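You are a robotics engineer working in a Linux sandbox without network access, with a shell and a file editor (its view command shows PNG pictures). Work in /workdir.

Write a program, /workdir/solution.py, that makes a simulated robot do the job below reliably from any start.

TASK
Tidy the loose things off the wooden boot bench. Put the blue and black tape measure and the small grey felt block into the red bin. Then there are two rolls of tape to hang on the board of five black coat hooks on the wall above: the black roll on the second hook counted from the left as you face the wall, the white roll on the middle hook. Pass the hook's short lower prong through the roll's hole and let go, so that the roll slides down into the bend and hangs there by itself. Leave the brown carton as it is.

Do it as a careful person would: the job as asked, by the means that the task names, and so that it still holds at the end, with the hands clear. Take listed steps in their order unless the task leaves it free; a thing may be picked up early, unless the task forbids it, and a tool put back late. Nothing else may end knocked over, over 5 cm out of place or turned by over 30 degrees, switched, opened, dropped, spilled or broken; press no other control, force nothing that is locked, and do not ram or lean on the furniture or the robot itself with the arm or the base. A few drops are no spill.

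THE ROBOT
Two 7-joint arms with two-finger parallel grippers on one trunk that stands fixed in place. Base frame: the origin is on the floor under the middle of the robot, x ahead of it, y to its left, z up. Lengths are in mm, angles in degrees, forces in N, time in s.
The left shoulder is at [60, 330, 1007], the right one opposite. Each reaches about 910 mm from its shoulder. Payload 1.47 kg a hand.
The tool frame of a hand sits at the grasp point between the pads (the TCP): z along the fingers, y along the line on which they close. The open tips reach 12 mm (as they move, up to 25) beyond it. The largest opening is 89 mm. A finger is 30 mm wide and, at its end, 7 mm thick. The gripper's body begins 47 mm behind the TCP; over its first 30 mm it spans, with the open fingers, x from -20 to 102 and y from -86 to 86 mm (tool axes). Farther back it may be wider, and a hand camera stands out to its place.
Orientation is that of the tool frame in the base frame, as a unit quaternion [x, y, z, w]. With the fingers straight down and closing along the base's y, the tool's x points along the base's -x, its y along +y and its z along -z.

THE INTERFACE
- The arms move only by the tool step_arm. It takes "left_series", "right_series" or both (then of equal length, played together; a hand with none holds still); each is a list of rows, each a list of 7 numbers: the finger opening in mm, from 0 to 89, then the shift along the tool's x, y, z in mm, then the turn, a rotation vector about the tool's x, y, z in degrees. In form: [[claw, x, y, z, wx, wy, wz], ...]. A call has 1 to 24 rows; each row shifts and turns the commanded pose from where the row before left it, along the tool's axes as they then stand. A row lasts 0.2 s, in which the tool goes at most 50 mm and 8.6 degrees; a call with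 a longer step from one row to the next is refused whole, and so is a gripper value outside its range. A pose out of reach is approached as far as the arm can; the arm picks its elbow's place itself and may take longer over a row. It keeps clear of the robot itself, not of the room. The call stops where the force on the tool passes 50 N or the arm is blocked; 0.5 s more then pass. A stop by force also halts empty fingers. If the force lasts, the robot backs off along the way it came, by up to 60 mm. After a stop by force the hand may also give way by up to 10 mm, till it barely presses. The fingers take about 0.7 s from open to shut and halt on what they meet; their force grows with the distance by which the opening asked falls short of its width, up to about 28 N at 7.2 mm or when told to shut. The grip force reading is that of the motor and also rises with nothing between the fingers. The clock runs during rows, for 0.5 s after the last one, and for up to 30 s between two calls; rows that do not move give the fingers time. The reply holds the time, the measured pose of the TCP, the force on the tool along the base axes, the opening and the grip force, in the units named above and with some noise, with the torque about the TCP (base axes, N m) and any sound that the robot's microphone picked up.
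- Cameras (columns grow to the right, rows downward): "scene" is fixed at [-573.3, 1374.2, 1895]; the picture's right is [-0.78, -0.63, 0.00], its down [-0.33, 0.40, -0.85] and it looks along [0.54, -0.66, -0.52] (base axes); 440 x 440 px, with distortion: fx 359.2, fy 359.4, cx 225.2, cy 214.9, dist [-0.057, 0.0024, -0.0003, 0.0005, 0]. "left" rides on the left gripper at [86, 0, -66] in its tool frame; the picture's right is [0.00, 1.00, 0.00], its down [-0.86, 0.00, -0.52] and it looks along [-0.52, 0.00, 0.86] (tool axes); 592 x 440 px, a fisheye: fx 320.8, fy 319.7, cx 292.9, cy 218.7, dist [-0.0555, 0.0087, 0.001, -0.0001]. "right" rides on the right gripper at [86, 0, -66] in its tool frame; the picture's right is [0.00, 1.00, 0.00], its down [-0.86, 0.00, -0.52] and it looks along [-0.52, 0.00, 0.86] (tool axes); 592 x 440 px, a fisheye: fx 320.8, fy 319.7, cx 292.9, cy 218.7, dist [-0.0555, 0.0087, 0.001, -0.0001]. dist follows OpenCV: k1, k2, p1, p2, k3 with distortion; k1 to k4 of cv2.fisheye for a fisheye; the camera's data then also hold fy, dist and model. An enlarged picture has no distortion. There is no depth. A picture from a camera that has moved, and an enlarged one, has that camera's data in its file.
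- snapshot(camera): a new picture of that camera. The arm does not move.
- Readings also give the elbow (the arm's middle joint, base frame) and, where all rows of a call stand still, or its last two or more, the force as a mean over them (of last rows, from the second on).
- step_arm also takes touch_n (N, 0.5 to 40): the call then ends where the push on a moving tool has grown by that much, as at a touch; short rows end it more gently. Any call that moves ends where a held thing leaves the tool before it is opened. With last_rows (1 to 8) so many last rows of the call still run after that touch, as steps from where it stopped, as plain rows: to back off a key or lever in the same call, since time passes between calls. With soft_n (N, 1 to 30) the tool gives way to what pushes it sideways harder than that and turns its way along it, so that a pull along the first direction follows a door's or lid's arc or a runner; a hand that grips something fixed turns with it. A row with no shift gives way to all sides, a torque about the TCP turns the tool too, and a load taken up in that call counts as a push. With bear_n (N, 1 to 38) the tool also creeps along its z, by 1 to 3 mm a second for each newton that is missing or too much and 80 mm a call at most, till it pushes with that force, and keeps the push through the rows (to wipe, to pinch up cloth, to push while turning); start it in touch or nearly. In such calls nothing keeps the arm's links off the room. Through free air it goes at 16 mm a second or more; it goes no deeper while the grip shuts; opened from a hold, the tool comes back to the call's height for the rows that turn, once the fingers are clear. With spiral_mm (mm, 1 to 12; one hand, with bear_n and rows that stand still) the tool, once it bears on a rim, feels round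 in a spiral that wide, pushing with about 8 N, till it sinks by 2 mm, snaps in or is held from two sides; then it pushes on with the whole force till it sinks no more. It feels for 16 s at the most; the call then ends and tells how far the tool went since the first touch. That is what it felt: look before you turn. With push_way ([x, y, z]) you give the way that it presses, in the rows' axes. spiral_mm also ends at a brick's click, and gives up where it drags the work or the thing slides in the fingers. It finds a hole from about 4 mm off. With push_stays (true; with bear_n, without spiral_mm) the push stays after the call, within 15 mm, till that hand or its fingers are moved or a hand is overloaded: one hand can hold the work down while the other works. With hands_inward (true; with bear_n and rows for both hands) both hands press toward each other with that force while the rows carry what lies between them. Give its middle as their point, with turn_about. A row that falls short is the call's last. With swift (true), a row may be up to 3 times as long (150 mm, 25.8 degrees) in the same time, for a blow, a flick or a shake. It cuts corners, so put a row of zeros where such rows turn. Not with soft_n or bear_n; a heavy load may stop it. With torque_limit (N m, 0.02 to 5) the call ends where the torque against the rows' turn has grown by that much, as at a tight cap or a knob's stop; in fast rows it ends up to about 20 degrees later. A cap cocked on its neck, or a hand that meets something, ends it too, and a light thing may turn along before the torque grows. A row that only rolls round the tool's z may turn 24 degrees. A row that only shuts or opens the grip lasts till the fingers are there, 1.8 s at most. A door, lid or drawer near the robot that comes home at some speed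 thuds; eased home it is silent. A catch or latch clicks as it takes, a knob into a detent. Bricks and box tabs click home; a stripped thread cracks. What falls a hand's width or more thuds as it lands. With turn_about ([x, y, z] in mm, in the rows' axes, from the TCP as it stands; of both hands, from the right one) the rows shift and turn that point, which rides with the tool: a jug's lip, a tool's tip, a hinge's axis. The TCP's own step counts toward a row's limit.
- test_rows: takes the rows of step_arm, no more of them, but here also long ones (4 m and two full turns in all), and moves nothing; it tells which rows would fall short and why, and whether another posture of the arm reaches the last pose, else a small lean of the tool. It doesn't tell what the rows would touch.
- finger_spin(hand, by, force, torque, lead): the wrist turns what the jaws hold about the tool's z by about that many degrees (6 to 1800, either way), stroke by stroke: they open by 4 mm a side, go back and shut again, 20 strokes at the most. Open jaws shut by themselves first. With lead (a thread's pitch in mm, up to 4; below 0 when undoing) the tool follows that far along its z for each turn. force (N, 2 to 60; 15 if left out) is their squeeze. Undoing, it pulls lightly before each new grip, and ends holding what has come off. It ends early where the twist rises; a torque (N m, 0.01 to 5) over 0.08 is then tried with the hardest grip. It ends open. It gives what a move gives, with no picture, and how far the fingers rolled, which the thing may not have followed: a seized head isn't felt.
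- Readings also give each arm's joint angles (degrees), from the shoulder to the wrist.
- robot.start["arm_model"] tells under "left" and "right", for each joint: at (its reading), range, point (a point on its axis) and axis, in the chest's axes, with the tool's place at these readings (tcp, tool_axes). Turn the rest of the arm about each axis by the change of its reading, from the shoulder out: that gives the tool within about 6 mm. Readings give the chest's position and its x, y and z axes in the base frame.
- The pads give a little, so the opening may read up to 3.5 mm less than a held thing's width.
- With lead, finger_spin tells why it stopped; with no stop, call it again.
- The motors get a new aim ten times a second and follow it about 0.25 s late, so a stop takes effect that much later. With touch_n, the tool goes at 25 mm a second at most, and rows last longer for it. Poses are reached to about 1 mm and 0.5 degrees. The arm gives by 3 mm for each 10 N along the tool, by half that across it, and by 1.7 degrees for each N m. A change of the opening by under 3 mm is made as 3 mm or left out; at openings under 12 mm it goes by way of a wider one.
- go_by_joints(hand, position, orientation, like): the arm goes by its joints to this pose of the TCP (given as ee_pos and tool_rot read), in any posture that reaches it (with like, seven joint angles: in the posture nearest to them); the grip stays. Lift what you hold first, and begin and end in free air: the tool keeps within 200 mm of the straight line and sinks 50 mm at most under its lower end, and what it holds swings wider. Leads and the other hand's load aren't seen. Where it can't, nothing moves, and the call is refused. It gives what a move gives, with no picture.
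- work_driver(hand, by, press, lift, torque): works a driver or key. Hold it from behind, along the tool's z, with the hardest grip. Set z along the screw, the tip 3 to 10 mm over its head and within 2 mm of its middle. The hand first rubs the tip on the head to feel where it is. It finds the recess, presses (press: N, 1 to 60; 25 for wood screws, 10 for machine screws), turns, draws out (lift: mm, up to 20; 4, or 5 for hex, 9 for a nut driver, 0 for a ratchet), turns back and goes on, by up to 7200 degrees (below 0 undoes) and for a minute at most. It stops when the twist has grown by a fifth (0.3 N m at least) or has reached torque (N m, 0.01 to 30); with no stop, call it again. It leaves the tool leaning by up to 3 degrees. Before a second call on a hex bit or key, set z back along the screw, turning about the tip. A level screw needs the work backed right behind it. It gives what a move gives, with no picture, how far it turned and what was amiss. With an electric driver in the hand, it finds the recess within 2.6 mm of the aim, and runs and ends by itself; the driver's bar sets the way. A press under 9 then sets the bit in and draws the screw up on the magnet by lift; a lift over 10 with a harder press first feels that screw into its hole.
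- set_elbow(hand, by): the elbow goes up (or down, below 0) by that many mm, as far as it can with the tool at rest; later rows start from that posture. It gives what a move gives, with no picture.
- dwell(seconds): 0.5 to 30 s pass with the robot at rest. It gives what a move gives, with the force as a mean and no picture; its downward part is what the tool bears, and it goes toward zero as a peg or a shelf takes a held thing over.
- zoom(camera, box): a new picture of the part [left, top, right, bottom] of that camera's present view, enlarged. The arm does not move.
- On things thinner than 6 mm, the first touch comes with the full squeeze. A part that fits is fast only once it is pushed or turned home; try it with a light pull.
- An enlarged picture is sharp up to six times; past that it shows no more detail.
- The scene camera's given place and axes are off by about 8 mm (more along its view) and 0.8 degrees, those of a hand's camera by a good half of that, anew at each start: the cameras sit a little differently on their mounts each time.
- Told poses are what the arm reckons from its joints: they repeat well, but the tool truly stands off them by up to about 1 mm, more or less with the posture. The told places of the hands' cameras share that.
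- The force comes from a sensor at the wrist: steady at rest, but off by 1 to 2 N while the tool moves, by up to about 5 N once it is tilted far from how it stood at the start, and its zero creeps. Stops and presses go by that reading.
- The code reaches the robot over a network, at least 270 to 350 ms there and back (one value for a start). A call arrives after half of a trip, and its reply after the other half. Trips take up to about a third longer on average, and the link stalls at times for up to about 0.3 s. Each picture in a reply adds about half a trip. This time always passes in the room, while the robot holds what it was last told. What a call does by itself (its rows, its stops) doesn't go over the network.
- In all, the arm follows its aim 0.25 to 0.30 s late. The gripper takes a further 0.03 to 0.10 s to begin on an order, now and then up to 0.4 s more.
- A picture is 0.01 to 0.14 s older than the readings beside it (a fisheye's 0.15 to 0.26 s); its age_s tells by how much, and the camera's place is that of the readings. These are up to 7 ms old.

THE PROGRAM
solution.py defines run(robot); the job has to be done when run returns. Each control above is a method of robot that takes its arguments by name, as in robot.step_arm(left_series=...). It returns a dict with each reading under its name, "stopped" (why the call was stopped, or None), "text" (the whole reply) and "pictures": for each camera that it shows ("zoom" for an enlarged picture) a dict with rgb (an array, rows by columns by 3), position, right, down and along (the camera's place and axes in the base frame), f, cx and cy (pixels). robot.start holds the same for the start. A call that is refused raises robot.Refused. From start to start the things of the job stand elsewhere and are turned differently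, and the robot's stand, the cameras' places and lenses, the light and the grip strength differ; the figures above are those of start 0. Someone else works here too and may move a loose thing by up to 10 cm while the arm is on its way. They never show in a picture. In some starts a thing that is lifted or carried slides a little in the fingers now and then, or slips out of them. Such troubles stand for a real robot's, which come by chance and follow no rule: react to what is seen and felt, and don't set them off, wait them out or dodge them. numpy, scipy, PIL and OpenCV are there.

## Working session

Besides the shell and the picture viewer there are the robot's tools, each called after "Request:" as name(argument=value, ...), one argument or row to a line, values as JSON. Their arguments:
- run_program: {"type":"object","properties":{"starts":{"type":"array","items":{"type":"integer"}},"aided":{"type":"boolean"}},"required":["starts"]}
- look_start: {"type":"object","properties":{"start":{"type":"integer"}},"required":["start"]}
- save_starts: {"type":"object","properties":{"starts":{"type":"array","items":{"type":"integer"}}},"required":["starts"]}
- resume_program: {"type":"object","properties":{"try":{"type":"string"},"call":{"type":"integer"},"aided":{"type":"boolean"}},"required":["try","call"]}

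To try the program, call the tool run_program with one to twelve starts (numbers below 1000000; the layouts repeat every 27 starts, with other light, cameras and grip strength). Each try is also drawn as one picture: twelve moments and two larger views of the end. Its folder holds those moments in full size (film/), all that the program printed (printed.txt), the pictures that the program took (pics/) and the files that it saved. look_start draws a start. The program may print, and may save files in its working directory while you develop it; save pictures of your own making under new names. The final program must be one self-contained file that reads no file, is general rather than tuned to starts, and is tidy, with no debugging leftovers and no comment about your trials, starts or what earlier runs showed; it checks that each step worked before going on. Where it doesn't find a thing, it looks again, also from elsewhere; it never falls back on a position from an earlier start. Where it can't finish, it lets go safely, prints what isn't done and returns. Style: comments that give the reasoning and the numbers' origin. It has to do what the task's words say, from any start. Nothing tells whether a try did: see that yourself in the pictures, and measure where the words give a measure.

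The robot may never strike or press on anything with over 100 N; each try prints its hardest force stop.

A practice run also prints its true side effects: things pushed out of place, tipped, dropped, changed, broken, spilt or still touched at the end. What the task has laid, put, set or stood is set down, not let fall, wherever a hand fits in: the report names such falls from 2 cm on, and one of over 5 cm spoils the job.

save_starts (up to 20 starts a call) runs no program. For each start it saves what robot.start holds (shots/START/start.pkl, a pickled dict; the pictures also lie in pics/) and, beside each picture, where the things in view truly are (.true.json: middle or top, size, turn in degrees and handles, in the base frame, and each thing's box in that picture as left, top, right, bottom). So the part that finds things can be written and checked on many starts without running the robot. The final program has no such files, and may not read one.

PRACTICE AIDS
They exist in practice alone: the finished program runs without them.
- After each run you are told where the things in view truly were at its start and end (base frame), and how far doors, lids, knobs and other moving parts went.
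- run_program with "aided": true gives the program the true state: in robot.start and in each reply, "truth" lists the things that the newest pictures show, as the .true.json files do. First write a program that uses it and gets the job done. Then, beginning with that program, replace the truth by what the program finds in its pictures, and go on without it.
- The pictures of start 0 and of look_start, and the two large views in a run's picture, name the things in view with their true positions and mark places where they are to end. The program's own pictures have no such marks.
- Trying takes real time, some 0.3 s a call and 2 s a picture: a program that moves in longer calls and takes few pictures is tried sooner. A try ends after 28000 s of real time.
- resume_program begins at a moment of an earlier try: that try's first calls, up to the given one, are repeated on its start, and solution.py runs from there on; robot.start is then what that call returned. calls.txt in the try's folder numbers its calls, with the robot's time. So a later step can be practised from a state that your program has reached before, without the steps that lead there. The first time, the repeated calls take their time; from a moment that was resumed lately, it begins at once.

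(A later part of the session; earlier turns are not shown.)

```bash
cd /workdir; ls; ls runs | tail -20; wc -l parts/*; cat build.sh; cat dev.py
```

```text
base.py
build.sh
cam.py
cols.py
dev.py
ed.py
fcal.py
final.py
hb.py
kin.py
linkage_old.py
m2.py
mont.py
parts
pics
runs
shots
show.py
solution.py
start0
t.py
t2.py
t3.py
tab.py
tr.py
tv.py
view
x_plan.py
010_start1
011_start1
012_start1
013_start0
013_start1
014_start0
014_start2
014_start3
015_start0
015_start11
015_start15
015_start16
015_start22
015_start26
016_start0
016_start11
016_start12
016_start16
016_start22
016_start3
  158 parts/a_geometry.py
  114 parts/b_things.py
  268 parts/c_vision.py
  112 parts/d_rack.py
  247 parts/e_motion.py
  416 parts/f_job.py
 1315 total
#!/bin/bash
cd /workdir; cat parts/*.py > final.py
if [ "$1" = final ]; then cp final.py solution.py; else cat final.py dev.py $1 > solution.py; fi
python -c "import ast;ast.parse(open('solution.py').read())" && wc -l final.py


# ======================= DEV WRAPPER (not part of the final program) =======================
import pickle as _pk, time as _tm
np.set_printoptions(precision=1, suppress=True, linewidth=200)
DEV = dict(Q=[], t=0, truth=[], S=[], calls=0, tests=0, cpu=_tm.process_time())
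class _Spy:
    def __init__(s, r): s._r = r; s.start = r.start; s.Refused = r.Refused; DEV['truth'] = r.start.get('truth', [])
    def __getattr__(s, n):
        f = getattr(s._r, n)
        def g(**k):
            DEV['calls'] += 1
            try: d = f(**k)
            except s.Refused as e:
                print('   refused', n, str(e)[:200]); raise
            if 'time' in d: DEV['t'] = d['time']
            if 'left_elbow' in d: DEV['Q'].append((DEV['calls'], n, {a: d[a] for a in d if a.startswith(('left_', 'right_'))}))
            if n == 'test_rows':
                DEV['tests'] += 1
                open('tests.txt', 'a').write(f"c{DEV['calls']} {len(list(k.values())[0])} {d['text'][:400]}\n")
            if n == 'snapshot' and 'truth' in d: DEV['truth'] = d['truth']
            if d.get('stopped') and 'as much as was asked' not in d['stopped']: print('   STOPPED', n, d['stopped'])
            for l in d.get('text', '').split('\n'):
                if 'sound' in l.lower() or 'heard' in l.lower(): print('   SOUND', l[:150])
            return d
        return g
import builtins as _b
def print(*a):
    _b.print(*a, file=open('log.txt', 'a'))
    if str(a[0]).startswith(('Setback', 'Done', 'Not done')): _b.print(f"[{DEV['t']:.0f}]", *a)
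def _log(*a): print(f"[{DEV['t']:.0f}s c{DEV['calls']}]", *a)
def _true(name, near):
    T = [t for t in DEV['truth'] if t['name'] == name or name in t['name']]
    return min(T, key=lambda t: norm(np.array(t.get('centre', t.get('top'))) - near)) if T else None
_N = {'red bin': 'parts bin', 'black roll': 'tape roll', 'white roll': 'tape roll', 'tape measure': 'tape measure', 'felt block': 'felt block'}
def _wrap(cls, name, after=None, before=None):
    f = getattr(cls, name)
    def g(s, *a, **k):
        if before: before(s, *a, **k)
        r = f(s, *a, **k)
        if after: after(s, r, *a, **k)
        return r
    setattr(cls, name, g)
def _view(s, v, picture=None):
    DEV['S'].append(dict(p=v.lens, side=s.side, tool=s.pose, w=s.width, mount=s.mount, cast=s.cast, truth=DEV['truth'], t=DEV['t'],
                         load=s.load and (s.load[0].name, s.load[1]), wall=DEV['job'].room.wall, rack=DEV['job'].room.rack,
                         known={t.name: t.pose for t in DEV['job'].room.things}))
def _view2(s, v, picture=None):
    _view(s, v)
    if s.load and s.load[0].shape is not ROLL:
        t = _true(_N[s.load[0].name], origin(s.pose))
        if t: _log('in hand: slid', carry(inverse(s.pose), np.array(t['centre'])) - carry(s.load[1], s.load[0].shape.size[2] / 2 * Z), 'tilt', t['tilt'])
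_wrap(Arm, 'view', _view2)
def _upd(s, seen, view, held=None):
    o = ''
    for t in seen:
        if t.name == 'carton': continue
        if norm(origin(t.pose) - view.eye) > 450: continue
        tt = _true(_N[t.name], origin(t.pose))
        if tt is None: o += f" {t.name}@{origin(t.pose).round()}"; continue
        dy = 0 if t.shape is ROLL else (np.degrees(np.arctan2(t.pose[1, 0], t.pose[0, 0])) - tt['yaw'] + 90) % 180 - 90
        o += f" {t.name}{'' if t.shape is t.shapes[0] else '(fallen)'}:{origin(t.pose)[:2] - tt['centre'][:2]}/{dy:.0f}"
    w = s.room.wall
    _log(f"look#{len(DEV['S']) - 1} wall {origin(w) @ w[:3, 0]:.1f} {np.degrees(np.arctan2(w[1, 0], w[0, 0])):.1f}", o)
_wrap(Job, 'update', _upd)
def _plan(s, r, thing, *a):
    if r is None: _log('plan', thing.name, None); return
    g = r[1]
    if DEV.get('last') is not None and np.allclose(DEV['last'], g.pose, atol=5): return
    DEV['last'] = g.pose
    l = inverse(s.room.wall) @ g.pose
    _log('plan', thing.name, r[0].side, 'at', origin(g.pose), 'lean', round(np.degrees(np.arccos(np.clip(-l[2, 2], -1, 1)))), 'yaw', round(np.degrees(np.arctan2(l[0, 1], -l[1, 1]))), 'open', g.opening, 'cost', round(g.cost), 'held', origin(g.held), 'tests', DEV['tests'], 'cpu', round(_tm.process_time() - DEV['cpu']))
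_wrap(Job, 'plan', _plan)
_wrap(Job, 'take', lambda s, r, *a: _log('taken, width', r.width, r.angles.round()))
_wrap(Job, 'search', None, lambda s, t: _log('SEARCH', t.name))
_wrap(Job, 'park', lambda s, r, arm: DEV.get('pk' + arm.side) != tuple(arm.angles.round(-1)) and (DEV.update({'pk' + arm.side: tuple(arm.angles.round(-1))}) or _log('parked', arm.side, not arm.is_out(), (arm.angles - arm.home_angles).round())))
_wrap(Job, '__init__', None, lambda s, r: DEV.update(job=s))
def _feel(s, r, goal, force, mm=5.0):
    if 1: _log('feel', r, 'off', origin(s.pose) - origin(goal), 'F', s.force)
_wrap(Arm, 'feel', _feel)
def _true_rack(wall):
    t = _true('third coat', np.zeros(3)); 
    if t is None: return None
    A = spin(Z, t['yaw'] + 90); return shift(*t['top']) @ A @ shift(-5.7, 0, -32)
def _mg(s, r, arm):
    roll, held = arm.load; tt = _true('tape roll', origin(arm.pose))
    ax = threading_pose(s.room.wall, 0)[:3, :3]
    _log(f"grip#{len(DEV['S']) - 1} held", carry(held, 20 * Z), 'axis', round(np.degrees(np.arctan2(held[0, 2], -held[2, 2])), 1), 'sup', DEV['sup'],
         *(('roll err', (carry(arm.pose @ held, 20 * Z) - tt['centre']) @ ax, 'tilt', round(np.degrees(np.arccos(np.clip((arm.pose @ held)[2, 2], -1, 1))), 1), tt['tilt']) if tt else ()))
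_wrap(Job, 'measure_grip', _mg)
_rr, _rk = refit_roll, refit_rack
def refit_roll(view, g):
    p, sup = _rr(view, g); DEV['sup'] = round(sup, 2); DEV['roll'] = p; return p, sup
def refit_rack(view, rack, doubt):
    r, sh = _rk(view, rack, doubt); tr = _true_rack(None)
    _log('rack', (sh * 100).round(), 'moved', origin(r) - origin(rack), *(('err', (origin(r) - origin(tr)) @ threading_pose(r, 0)[:3, :3]) if tr is not None else ()))
    return r, sh
def _hangs(s, r, view, roll, n):
    _log('hangs', roll.name, r, 'sup', DEV['sup'], step_between(hanging_pose(hook_pose(s.room.rack, n)), DEV['roll']))
_wrap(Job, 'hangs', _hangs)
def _t0(s, arm, hook): DEV['th'] = []; DEV['hook'] = hook
def _rest(s, f):
    if DEV.get('th') is not None and s.load: DEV['th'].append((carry(inverse(threading_pose(DEV['hook'], 0)) @ s.pose @ s.load[1], np.array([47., 0, 0])) - (47, 0, 0), f @ threading_pose(DEV['hook'], 0)[:3, :3]))
_wrap(Arm, 'rest', _rest)
def _t1(s, r, arm, hook):
    T = DEV['th']; DEV['th'] = None
    _log('thread', r, arm.angles.round(), len(T), ' '.join(f"{-p[2]:.0f}/{p[0]:.1f}:{(f - T[0][1]).round(1).tolist()}".replace(' ', '') for k, (p, f) in enumerate(T) if norm(f - T[0][1]) > 0.7 or k == len(T) - 1))
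_wrap(Job, 'thread', _t1, _t0)
_run = run
def run(robot):
    try: _run(_Spy(robot))
    finally:
        _log('end; tests', DEV['tests'], 'cpu', round(_tm.process_time() - DEV['cpu']))
        _pk.dump(DEV['S'], open('S.pkl', 'wb')); _pk.dump(DEV['Q'], open('Q.pkl', 'wb'))
```

```bash
cd /workdir; cat parts/a_geometry.py parts/b_things.py
```

```text
"""Tidy the boot bench: tape measure and felt block into the red bin, two rolls of tape onto their hooks.

Everything is found in the pictures of the two hand cameras, by fitting outlines of the known shapes.
Grasps and ways are chosen by testing a model of the hand against what has been found.
Lengths are in mm, angles in degrees, forces in N. A pose is a 4 x 4 matrix in the base frame.
"""
import itertools
from dataclasses import dataclass, field

import cv2
import numpy as np
from scipy.ndimage import gaussian_filter1d, map_coordinates
from scipy.spatial.transform import Rotation


class Setback(Exception):
    """A step did not work. The message says what was seen or felt."""


class Slip(Setback):
    """What the hand held has left the fingers."""


# ---------------------------------------------------------------------------------------------- geometry
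# Most of these helpers also take stacks of their arguments.

X, Y, Z = np.eye(3)
DOWN = np.diag([1.0, -1.0, -1.0, 1.0])  # a tool with the fingers straight down and the camera toward +x


def dot(a, b):
    return (a * b).sum(-1)


def norm(v):
    return np.linalg.norm(v, axis=-1)


def unit(v):
    return v / (norm(v)[..., None] + 1e-12)


def ramp(value, zero, one):
    """A soft threshold: 0 at `zero`, 1 at `one`."""
    return np.clip((value - zero) / (one - zero), 0, 1)


def turn(axis, degrees):
    """The 3 x 3 rotation about a unit axis."""
    k = np.cross(np.eye(3), axis)
    angle = np.radians(np.asarray(degrees, float))[..., None, None]
    return np.eye(3) + np.sin(angle) * k + (1 - np.cos(angle)) * (k @ k)


def frame(axes, origin):
    pose = np.zeros(np.broadcast_shapes(np.shape(axes)[:-2], np.shape(origin)[:-1]) + (4, 4))
    pose[..., :3, :3], pose[..., :3, 3], pose[..., 3, 3] = axes, origin, 1
    return pose


def shift(x=0.0, y=0.0, z=0.0):
    return frame(np.eye(3), np.stack(np.broadcast_arrays(x, y, z), -1))


def spin(axis, degrees):
    return frame(turn(axis, degrees), np.zeros(3))


def twist(step):
    """The pose for three shifts and a rotation vector."""
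    step = np.asarray(step, float)
    return frame(Rotation.from_rotvec(step[..., 3:], degrees=True).as_matrix(), step[..., :3])


def step_between(start, goal):
    """The shifts and the rotation vector, in the axes of `start`, that lead to `goal`."""
    change = inverse(start) @ goal
    return np.r_[origin(change), Rotation.from_matrix(change[:3, :3]).as_rotvec(degrees=True)]


def angle_between(a, b):
    return np.degrees(np.arccos(np.clip((dot(a[..., :3, :3], b[..., :3, :3]).sum(-1) - 1) / 2, -1, 1)))


def inverse(pose):
    return np.linalg.inv(pose)


def origin(pose):
    return pose[..., :3, 3]


def carry(pose, points):
    """Points of a frame, told in that frame's parent."""
    moved = np.atleast_2d(points) @ np.swapaxes(pose[..., :3, :3], -1, -2) + origin(pose)[..., None, :]
    return moved if np.ndim(points) > 1 else moved[..., 0, :]


def glide(start, goal, mm, degrees):
    """Poses from `start` (left out) straight to `goal`, at most so far apart."""
    step = step_between(start, goal)
    count = int(np.ceil(max(norm(step[:3]) / mm, norm(step[3:]) / degrees, 1)))
    return start @ twist(np.arange(1, count + 1)[:, None] / count * step)


def grid(*axes):
    """All combinations of the given values, one flat array for each axis."""
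    return [values.ravel() for values in np.meshgrid(*axes, indexing="ij")]


def box(xs, ys, zs):
    return np.array(list(itertools.product(xs, ys, zs)), float)


def circle(radius, z, count=48):
    angle = np.linspace(0, 2 * np.pi, count, endpoint=False)
    return np.c_[radius * np.cos(angle), radius * np.sin(angle), np.full(count, z)]


def wire(corners, spacing):
    """Points along the twelve edges of a six-sided solid whose corners are ordered as in `box`."""
    edges = [(corners[i], corners[i | bit]) for i in range(8) for bit in (1, 2, 4) if not i & bit]
    return np.unique(np.vstack([np.linspace(a, b, 2 + int(norm(b - a) / spacing)) for a, b in edges]), axis=0)


# ---------------------------------------------------------------------------------------------- the hand
# Sizes in the tool frame. They agree with the robot's description; the rest is measured on the gripper.

WIDE_OPEN = 89.0


def tip_reach(opening):
    """How far the tips stand beyond the TCP: the fingers swing on 50 mm links, furthest out at 20 mm open."""
    return np.sqrt(50 ** 2 - (opening / 2 - 10) ** 2) - 25


def finger_parts(opening):
    """Point sets of the tip, the finger and the two links on either side."""
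    pad, tip = opening / 2, tip_reach(opening)
    elbow_y, elbow_z = 54 + 0.36 * opening, -35 - 0.35 * opening
    sections = [((pad, tip - 45), (pad + 15, tip - 45), (elbow_y - 25, elbow_z - 5), (elbow_y, elbow_z)),
                ((elbow_y - 25, elbow_z - 5), (elbow_y, elbow_z), (45, elbow_z - 25), (54, elbow_z - 25))]
    parts = [wire(box((-16, 16), (pad, pad + 7), (tip - 10, tip)), 7),
             wire(box((-16, 16), (pad, pad + 15), (tip - 45, tip - 10)), 9),
             *(wire(np.array([(x, y, z) for x in (-15, 15) for y, z in section]), 12) for section in sections)]
    return [part * (1, side, 1) for part in parts for side in (-1, 1)]


PALM = wire(box((-25, 25), (-52, 52), (-47, -75)), 14)
HAND_BACK = np.vstack([wire(box((-38, 38), (-52, 52), (-110, -150)), 25),
                       wire(box((-58, -38), (-20, 20), (-83, -120)), 25),    # the small box opposite the camera
                       wire(box((78, 112), (-14, 14), (-61, -98)), 14),      # the camera
                       np.linspace((78, 0, -98), (38, 0, -127), 4),          # its stalk
                       circle(45, -180, 12), circle(55, -230, 12), circle(55, -290, 12)])  # the wrist


def hand_points(*openings):
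    return np.vstack([PALM, HAND_BACK, *(part for opening in openings for part in finger_parts(opening))])


# ---------------------------------------------------------------------------------------------- the things
# Only sizes are given here, as measured on the furniture and the things. Every place is found in pictures.

BENCH_TOP, BENCH_DEPTH, BENCH_GAP = 460.0, 360.0, 5.0  # the gap lies between the bench and the wall
BIN_FLOOR = 4.0
ROLL_OUT, ROLL_IN, ROLL_WIDTH = 56.0, 38.0, 40.0
ROLL_CORE = 39.2  # the brown core reaches this radius


@dataclass
class Shape:
    """One way in which a thing can rest. The origin is the middle of its underside."""
    size: tuple
    hull: np.ndarray     # points around the part that has the thing's colour
    corner: float = 0.0  # radius of the footprint's corners
    wall: float = 0.0    # thickness of the walls, where a hand may go in between them

    def corners(self):
        return box((-0.5, 0.5), (-0.5, 0.5), (0, 1)) * self.size

    def points(self):
        return self.hull if self.corner else wire(self.corners(), 12)


@dataclass(eq=False)
class Thing:
    name: str
    colour: str
    shapes: list
    shape: Shape = None
    pose: np.ndarray = None
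    seen_from: float = np.inf      # how far off the camera was that gave the pose
    last_place: np.ndarray = None  # where a search for it begins

    def distance(self, points):
        """Signed distance of points from the thing, taken as a prism that goes on downward."""
        shape, local = self.shape, carry(inverse(self.pose), points)
        over = np.abs(local[..., :2]) - np.array(shape.size[:2]) / 2 + shape.corner
        aside = norm(np.maximum(over, 0)) + np.minimum(over.max(-1), 0) - shape.corner
        if shape.wall:
            aside = np.abs(aside + shape.wall / 2) - shape.wall / 2
        above = local[..., 2] - shape.size[2]
        return np.where((aside > 0) & (above > 0), np.hypot(aside, above), np.maximum(aside, above))

    def covers(self, point):
        return (np.abs(carry(inverse(self.pose), point)[:2]) < np.array(self.shape.size[:2]) / 2).all()


def tape_measure_shapes():
    """A round case with a flat foot and a blue disc on either side: upright, or on its side after a fall."""
    case = np.vstack([circle(33.5, -14, 24), circle(33.5, 14, 24), box((-35, 35), (-33.5,), (-14, 14)),
                      circle(24, -16, 12), circle(24, 16, 12)])
    return [Shape((72, 32, 67), carry(shift(z=33.5) @ spin(X, 90), case)), Shape((72, 67, 32), case + 16 * Z)]


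def block_shapes():
    """A chamfered box: upright, or on a side or an end after a fall."""
    hull = np.vstack([box((-35, 35), (-21, 21), (-13.5, 13.5)), box((-31, 31), (-25, 25), (-13.5, 13.5)),
                      box((-31, 31), (-21, 21), (-17.5, 17.5))])
    return [Shape((70, 50, 35), hull + 17.5 * Z), Shape((70, 35, 50), hull[:, [0, 2, 1]] + 25 * Z),
            Shape((50, 35, 70), hull[:, [1, 2, 0]] + 35 * Z)]


ROLL = Shape((2 * ROLL_OUT, 2 * ROLL_OUT, ROLL_WIDTH), np.vstack([circle(ROLL_OUT, 0), circle(ROLL_OUT, ROLL_WIDTH)]),
             corner=ROLL_OUT)
BIN = Shape((150, 200, 60), box((-75, 75), (-100, 100), (0, 60)), wall=4.0)
CARTON = Shape((290, 230, 200), box((-145, 145), (-115, 115), (200,)))  # its sides look like the bench

# The rack's frame has the axes of the wall (x toward it, y to the left) and its origin at the tip of the middle
# hook's lower prong. The prongs are round rods; their centre lines are given as (x, z).
HOOK_PITCH, ROD = 140.0, 3.5
PRONGS = ([(38.7, -13.9), (22.2, -22.2), (14.5, -22.4), (3.9, -17.5), (-0.5, 2.4)],
          [(37.5, 27.2), (22.1, 23.5), (12.2, 23.8), (4.2, 29.0), (-23.9, 63.3)])
PLATE = np.array([(40.0, -10.6, -17.3), (41.0, 10.6, 38.0)])   # its lowest and highest corner
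BOARD = np.array([(41.0, -345.0, -33.0), (61.0, 345.0, 62.0)])


def hook_pose(rack, number):
    """The frame of a hook, counted from 1 at the left."""
    return rack @ shift(y=(3 - number) * HOOK_PITCH)


STRIPS = np.arange(-1500, 1500, 10.0)  # places along the wall


@dataclass
class Room:
    """What is known so far. The wall's frame lies in the wall at the height of the bench's top."""
    things: list
    wall: np.ndarray = None
    rack: np.ndarray = None
    strips: np.ndarray = field(default_factory=lambda: 0 * STRIPS)  # 1 where the bench was seen, -1 where it is not

    def bench_ends(self):
        return STRIPS[self.strips > 0][[0, -1]]

    def clearance(self, points, ignore=None, bench=None):
        """The least distance from the walls, the bench and the things, for each stack of points.

        Work on the bench has to come close to it: with `bench`, it counts only where a point is lower than that.
        """
        x, y, z = np.moveaxis(carry(inverse(self.wall), points), -1, 0)
        # Higher than 750 mm over the bench, 100 mm more are kept free for the hooks and what hangs on them.
        room = np.minimum(-x - 100 * (z > 750), z if bench is None else np.where(z < bench, -1, np.inf))
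        # The room's corner is 250 mm past one end of the bench, so nothing goes over 200 mm past a seen end.
        (low, high), bare = self.bench_ends(), STRIPS[self.strips < 0]
        room = np.minimum(room, 200 + y - max(bare[bare < low], default=-np.inf))
        room = np.minimum(room, 200 - y + min(bare[bare > high], default=np.inf))
        for thing in self.things:
            if thing is not ignore and thing.pose is not None:
                room = np.minimum(room, thing.distance(points))
        return room.min(-1)
```

```bash
cd /workdir; cat parts/e_motion.py; cat kin.py
```

```text
# ---------------------------------------------------------------------------------------------- moving an arm

class Arm:
    def __init__(self, robot, side):
        self.robot, self.side = robot, side
        self.read(robot.start)
        self.home, self.home_angles, self.opening = self.pose, self.angles, WIDE_OPEN
        chest = frame(np.transpose(robot.start["chest axes"]), robot.start["chest position"])
        self.shoulder = carry(chest, robot.start["arm_model"][side]["point"][1])
        self.load = None  # what the hand holds: the thing, and its pose in the tool frame
        picture = robot.start["pictures"][side]
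        # Most of the first picture is grey wall and floor, which tells the camera's colour cast.
        colours = picture["rgb"][60:-60, 100:-100].reshape(-1, 3) + 1.0
        self.cast = np.median(colours / colours[:, 1:2], 0)
        self.mount = calibrate(picture, self.pose, self.width, self.cast)

    def read(self, reply):
        self.pose = frame(Rotation.from_quat(reply[f"{self.side}_tool_rot"]).as_matrix(), reply[f"{self.side}_ee_pos"])
        self.width, self.angles = reply[f"{self.side}_gripper_width"], np.array(reply[f"{self.side}_joint angles"])
        self.force = np.array(reply[f"{self.side}_contact_force"])

    def view(self, picture=None):
        """A picture of the hand's camera in which the hand itself is marked as hidden."""
        view = View(picture or self.robot.snapshot(camera=self.side)["pictures"][self.side], self.mount, self.cast)
        for part in (PALM, *finger_parts(self.width)):
            view.hidden |= view.region(carry(self.pose, part), 3)
        return view

    def reaches(self, poses):
        """A quick test for stacks of poses. By the arm model the wrist's centre lies 247 mm behind the TCP and
        76 mm aside, and gets 649 mm from the shoulder at the most. 20 mm of that are kept in hand."""
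        shoulder = carry(inverse(poses), self.shoulder)
        return np.hypot(norm(shoulder[..., :2]) - 76, shoulder[..., 2] + 247) < 629

    def is_out(self):
        return norm(origin(self.pose) - origin(self.home)) > 20

    def rows(self, poses):
        return [[self.opening, *step_between(a, b).tolist()] for a, b in itertools.pairwise([self.pose, *poses])]

    def can_follow(self, path):
        try:
            return "would fall short" not in self.robot.test_rows(**{f"{self.side}_series": self.rows(path)})["text"]
        except self.robot.Refused:
            return False

    def play(self, poses, **options):
        """Run one call. Returns whether it was stopped. Raises if what was held is gone."""
        reply = self.robot.step_arm(**{f"{self.side}_series": self.rows(poses)}, **options)
        self.read(reply)
        if self.load and reply["stopped"]:
            self.rest()  # empty fingers need a moment to shut
        if self.load and self.width < 8:
            thing, self.load = self.load[0], None
            thing.last_place = origin(self.pose)
            raise Slip(f"the {thing.name} slipped out of the fingers")
        return bool(reply["stopped"])

    def follow(self, path, mm=40.0):
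        """Move through free air, straight from pose to pose."""
        poses = np.concatenate([glide(a, b, mm, 7.5) for a, b in itertools.pairwise([self.pose, *path])])
        for part in np.array_split(poses, (len(poses) + 23) // 24):
            if self.play(part):
                raise Setback(f"the {self.side} arm was stopped on its way")
            if norm(origin(self.pose) - origin(part[-1])) > 12 or angle_between(self.pose, part[-1]) > 4:
                raise Setback(f"the {self.side} arm fell short")

    def settle(self, goal):
        """Go to a nearby pose, and take out what is left of the error."""
        for _ in range(2):
            if norm(origin(self.pose) - origin(goal)) > 0.6 or angle_between(self.pose, goal) > 0.4:
                self.follow([goal], mm=20)

    def feel(self, goal, force, mm=5.0):
        """Move slowly till the goal or a touch. Returns whether it touched."""
        poses = glide(self.pose, goal, mm, 2.0)
        return any(self.play(part, touch_n=force) for part in np.array_split(poses, (len(poses) + 23) // 24))

    def grip(self, opening):
        if opening != self.opening:
            self.opening = float(opening)
            self.play([self.pose])

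    def rest(self):
        """Wait a moment. Returns the mean force on the tool, which is exact only at rest."""
        self.read(self.robot.dwell(seconds=0.5))
        return self.force

    def change_posture(self, goal, like=None):
        """Go by the joints. The tool may stray 200 mm from the straight line, so both ends need room."""
        try:
            self.read(self.robot.go_by_joints(hand=self.side, position=origin(goal).tolist(), like=like,
                                              orientation=Rotation.from_matrix(goal[:3, :3]).as_quat().tolist()))
        except self.robot.Refused:
            pass


# ---------------------------------------------------------------------------------------------- choosing ways

def routes(room, arm, start, goal, points):
    """Paths from one pose in free air to another on which `points` (tool frame) stay clear, the plainest first.

    The tool may first draw back from the wall or rise, may swing out along the wall, and may turn early or late.
    It may also turn the long way round, since the wrist can't roll through a full turn; that is told with each path.
    """
    toward, along, turning = room.wall[:3, 0], room.wall[:3, 1], step_between(start, goal)[3:]
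    far, options = norm(origin(goal) - origin(start)) > 400, []
    for long_way, (stand_off, rise) in itertools.product((False, True) if norm(turning) > 20 else (False,),
                                                         ((0, 0), (150, 0), (230, 0), (230, 120), (320, 120))):
        x, _, z = carry(inverse(room.wall), origin(np.array([start, goal]))).T
        first, last = shift(*(np.outer(rise * (z < 400), Z) - np.outer(np.maximum(stand_off + x, 0), toward)).T) @ (start, goal)
        # Thirds of the turn. The long way adds a full roll about the fingers, against the roll that is needed.
        thirds = np.array([1 / 3, 2 / 3])
        turned = (start @ twist(np.outer(thirds, [0, 0, 0, *turning]))
                  @ spin(Z, -360 * np.sign(turning[2]) * thirds * long_way))
        for shares, swing in itertools.product((thirds, (0.7, 0.85), (0.15, 0.3)), (0, 200, -200)) if far else [(thirds, 0)]:
            middle = frame(turned[:, :3, :3], origin(first) + np.outer(shares, origin(last) - origin(first)) + swing * along)
            path = [first, *middle, last, goal] if stand_off else [*middle, goal]
            # The arm is cramped where its wrist passes close over or under the shoulder.
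            wrist = carry(np.array([start, *path]), -247 * Z)
            cramped = 280 - norm((np.linspace(wrist[:-1], wrist[1:], 4)[1:, :-1] - arm.shoulder)[..., :2]).min()
            length = norm(np.diff(origin(np.array([start, *path])), axis=0)).sum()
            if arm.reaches(middle).all():
                options.append((length + 4 * max(cramped, 0) + long_way * 2 * (200 - norm(turning)), long_way, path))
    needed = min(20, room.clearance(carry(np.array([start, goal]), points)).min() - 2)
    for _, long_way, path in sorted(options, key=lambda option: option[0]):
        poses = np.concatenate([glide(a, b, 25, 8) for a, b in itertools.pairwise([start, *path])])
        if room.clearance(carry(poses, points)).min() >= needed:
            yield long_way, path


@dataclass
class Leg:
    """A way through free air to `goal`, followed by straight moves."""
    goal: np.ndarray
    points: np.ndarray
    then: tuple = ()


def connect(room, arm, legs, before=()):
    """A path for each leg, such that the robot finds all of them in reach one after the other; or None."""
    if not legs:
        return []
    leg, tries_left = legs[0], {False: 6, True: 4}
    for long_way, path in routes(room, arm, before[-1] if before else arm.pose, leg.goal, leg.points):
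        if not tries_left[long_way]:
            continue
        tries_left[long_way] -= 1
        so_far = [*before, *path, *leg.then]
        if arm.can_follow(so_far):
            rest = connect(room, arm, legs[1:], so_far)
            if rest is not None:
                return [path, *rest]
            tries_left[long_way] = 0  # another route round the same side would end in much the same posture
    return None


# ---------------------------------------------------------------------------------------------- choosing grasps

HOVER = 115.0   # from this much higher a load passes over the bin (60 mm), even if it has slid down to the tips
MARGIN = 3.5    # the least room that is left between the hand and anything else


@dataclass
class Grasp:
    pose: np.ndarray
    held: np.ndarray  # the thing's pose in the tool frame
    opening: float    # on the way in
    width: float      # what the fingers should read when shut
    cost: float


def above(pose):
    return shift(z=HOVER) @ pose


def usable_grasps(room, thing, base, hands, costs, opening, width):
    """Those poses of the hand, given in the frame `base`, in which it has room; little room costs extra."""
    poses = base @ hands
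    room_left = room.clearance(carry(poses, hand_points(opening, width)), ignore=thing, bench=3)
    return [Grasp(pose, inverse(hand), opening, width, cost + 3 * max(15 - left, 0))
            for pose, hand, cost, left in zip(poses, hands, costs, room_left) if left >= MARGIN]


def block_grasps(room, thing):
    """Grasps across the width or, if need be, the length. The hand may lean about the line of closing."""
    length, width, height = thing.shape.size
    grasps = []
    for across, along, yaws, price in ((width, length, (0, 180), 0), (length, width, (90, 270), 25)):
        yaw, lean, slide = grid(yaws, (-20, -10, 0, 10, 20, 30, 38, 45, 52), np.array((0, -0.15, 0.15)) * along)
        # The point 14 mm up the pads goes over the middle, as low as half the height or as the pads' corners allow.
        lowest = 4 + 14 * np.cos(np.radians(lean)) + 16 * np.abs(np.sin(np.radians(lean)))
        hands = (spin(Z, yaw) @ shift(slide, 0, np.maximum(height / 2, lowest)) @ spin(Y, -lean) @ DOWN
                 @ shift(z=14 - tip_reach(across)))
        costs = price + 0.6 * np.abs(lean) + np.abs(slide)
        for play, surcharge in ((22, 0), (12, 15)):
            grasps += usable_grasps(room, thing, thing.pose, hands, costs + surcharge,
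                                    min(across + play, WIDE_OPEN), across)
    return grasps


def roll_grasps(room, thing):
    """Grasps on the roll's wall, left or right of the hole, with the camera over the part that will hang on the prong.

    Leaning by 30 degrees, the hand is level at the hook, and its camera looks straight along the roll's axis.
    The flat pad bridges the inside of the curve, so the 18 mm wall reads as 25 mm with its middle at 43 mm.
    """
    yaw, lean, side = grid(np.arange(-90, 91, 15), (30, 38, 45), (1, -1))
    base = frame(room.wall[:3, :3], origin(thing.pose)) @ spin(Z, yaw)
    hands = shift(0, 43 * side, 28.5) @ spin(Y, -lean) @ DOWN @ shift(z=-5)
    return usable_grasps(room, thing, base, hands, 0.3 * np.abs(yaw) + 3 * (lean - 30), 50.0, 25.0)


def bin_spots(tray, thing, waiting):
    """Poses for a thing on the bin's floor, with costs. If another is waiting, it goes to the far end."""
    x, y, yaw = grid(np.arange(-45, 46, 15), np.arange(-72, 73, 12), np.arange(0, 360, 15))
    poses = tray.pose @ shift(x, y, BIN_FLOOR) @ spin(Z, yaw)
    if waiting is None or waiting.pose is None:
        return poses, 0.1 * np.hypot(x, y)
    return poses, 0.1 * np.abs(x) - 0.8 * np.abs(y) - 0.1 * norm(origin(poses) - origin(waiting.pose))


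def bench_spots(room, thing, source, near):
    """Poses on the bench with plenty of room about them, between two points; the nearer the second, the cheaper."""
    ends = carry(inverse(room.wall), np.array([source, near]))[:, 1]
    x, y, yaw = grid(np.arange(-280, -100, 35), np.arange(ends.min() - 60, ends.max() + 61, 30), np.arange(0, 360, 30))
    poses = room.wall @ shift(x, y) @ spin(Z, yaw)
    free = room.clearance(origin(poses)[:, None] + 5 * Z, ignore=thing, bench=0) > norm(np.array(thing.shape.size[:2])) / 2 + 20
    return poses[free], 0.3 * norm(origin(poses[free]) - near)


def set_down_poses(room, arm, thing, held, opening, start, spots):
    """Tool poses that put a thing on one of the spots and leave room to open the fingers, the best first."""
    poses, costs = spots[0] @ inverse(held), spots[1]
    costs = costs + 0.25 * angle_between(poses, start)
    order = np.argsort(costs)
    order = order[(arm.reaches(poses) & arm.reaches(above(poses)))[order]]
    # The thing itself gets 5 mm more room than the hand, since it may sit a little differently in the fingers.
    order = order[room.clearance(carry(spots[0][order], thing.shape.points()), ignore=thing, bench=-1) > MARGIN + 5]
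    for batch in np.array_split(order, len(order) // 60 + 1):
        if len(batch):
            left = room.clearance(carry(poses[batch], hand_points(opening)), ignore=thing, bench=1)
            for k in np.argsort(costs[batch] + 3 * np.maximum(15 - left, 0)):
                if left[k] >= MARGIN:
                    yield poses[batch[k]]
import numpy as np
def dot(a,b): return (a*b).sum(-1)
def units(v): return v/(np.linalg.norm(v,axis=-1,keepdims=True)+1e-12)
def turn(axis,deg):
    x,y,z=axis;K=np.array([[0,-z,y],[z,0,-x],[-y,x,0]],float)
    a=np.radians(np.asarray(deg,float))[...,None,None]
    return np.eye(3)+np.sin(a)*K+(1-np.cos(a))*(K@K)
def apply(R,v): return (R@np.asarray(v)[...,None])[...,0]
def angle_about(axis,a,b):
    return np.degrees(np.arctan2(dot(axis,np.cross(a,b)),dot(a,b)-dot(axis,a)*dot(axis,b)))
def triad(a,b):
    a=units(a);c=units(np.cross(a,b));return np.stack([a,np.cross(c,a),c],-1)
def two_cones(a,ca,b,cb):
    """unit vectors v with v.a=ca, v.b=cb"""
    ab=dot(a,b);den=1-ab*ab+1e-12
    v=((ca-cb*ab)/den)[...,None]*a+((cb-ca*ab)/den)[...,None]*b
    with np.errstate(invalid='ignore'):
        h=np.sqrt((1-dot(v,v))/den)[...,None]*np.cross(a,b)
    return np.stack([v+h,v-h])
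class Chain:
    def __init__(s,start,name):
        m=start['arm_model'][name];C=np.array(start['chest axes'],float);o=np.array(start['chest position'],float)
        s.at=np.array(m['at']);s.lo,s.hi=np.array(m['range']).T
        s.pt=np.array(m['point'])@C+o;s.ax=units(np.array(m['axis'])@C)
        s.p0=np.array(m['tcp'])@C+o
        u,_,vt=np.linalg.svd((np.array(m['tool_axes'])@C).T);s.R0=u@vt
    def links(s,q):
        q=np.asarray(q,float);R=np.broadcast_to(np.eye(3),q.shape[:-1]+(3,3));t=np.zeros(q.shape[:-1]+(3,));out=[]
        for j in range(7):
            J=turn(s.ax[j],q[...,j]-s.at[j]);t=t+apply(R,s.pt[j]-J@s.pt[j]);R=R@J;out.append((R,t))
        return out
    def pose(s,q):
        R,t=s.links(q)[-1];return R@s.p0+t,R@s.R0
    def solve(s,p,R,step=3.0):
        q7=np.arange(s.lo[6]+2,s.hi[6]-2,step);ax=s.ax;S=s.pt[1]
        G=R@s.R0.T;J7=turn(ax[6],s.at[6]-q7);G6=G@J7
        W=p+apply(G,s.pt[6]+J7@(s.pt[4]-s.pt[6])-s.p0)-S
        up,fore=S-s.pt[3],s.pt[4]-s.pt[3]
        up,fore=up-ax[3]*(up@ax[3]),fore-ax[3]*(fore@ax[3])
        bend0=angle_about(ax[3],up,fore)
        with np.errstate(invalid='ignore'):
            bend=np.degrees(np.arccos((up@up+fore@fore-dot(W,W))/(2*np.linalg.norm(up)*np.linalg.norm(fore))))
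        d4=np.sign(bend0)*bend-bend0;J4=turn(ax[3],d4)
        W4=s.pt[3]+J4@(s.pt[4]-s.pt[3])-S;a4=J4@ax[4];a6=G6@ax[5]
        a5=two_cones(units(W),dot(units(W4),a4),a6,np.zeros(len(q7)))
        R3=triad(np.broadcast_to(W,a5.shape),a5)@np.swapaxes(triad(W4,a4),-1,-2)
        rest=np.swapaxes(R3@J4,-1,-2)@G6
        d5=angle_about(ax[4],ax[5],rest@ax[5])
        d6=angle_about(ax[5],ax[4],turn(ax[4],-d5)@rest@ax[4])
        a3=R3@ax[2]
        mid=two_cones(ax[0],a3@ax[0],ax[1],np.full(a3.shape[:-1],ax[1]@ax[2]))
        d2=angle_about(ax[1],ax[2],mid);d1=angle_about(ax[0],mid,a3)
        d3=angle_about(ax[2],ax[1],turn(ax[1],-d2)@turn(ax[0],-d1)@R3@ax[1])
        q=np.stack(np.broadcast_arrays(d1,d2,d3,d4,d5,d6,q7-s.at[6]),-1).reshape(-1,7)+s.at
        middle=(s.lo+s.hi)/2;q=(q-middle+180)%360-180+middle
        return q[((q>s.lo)&(q<s.hi)).all(1)]
```

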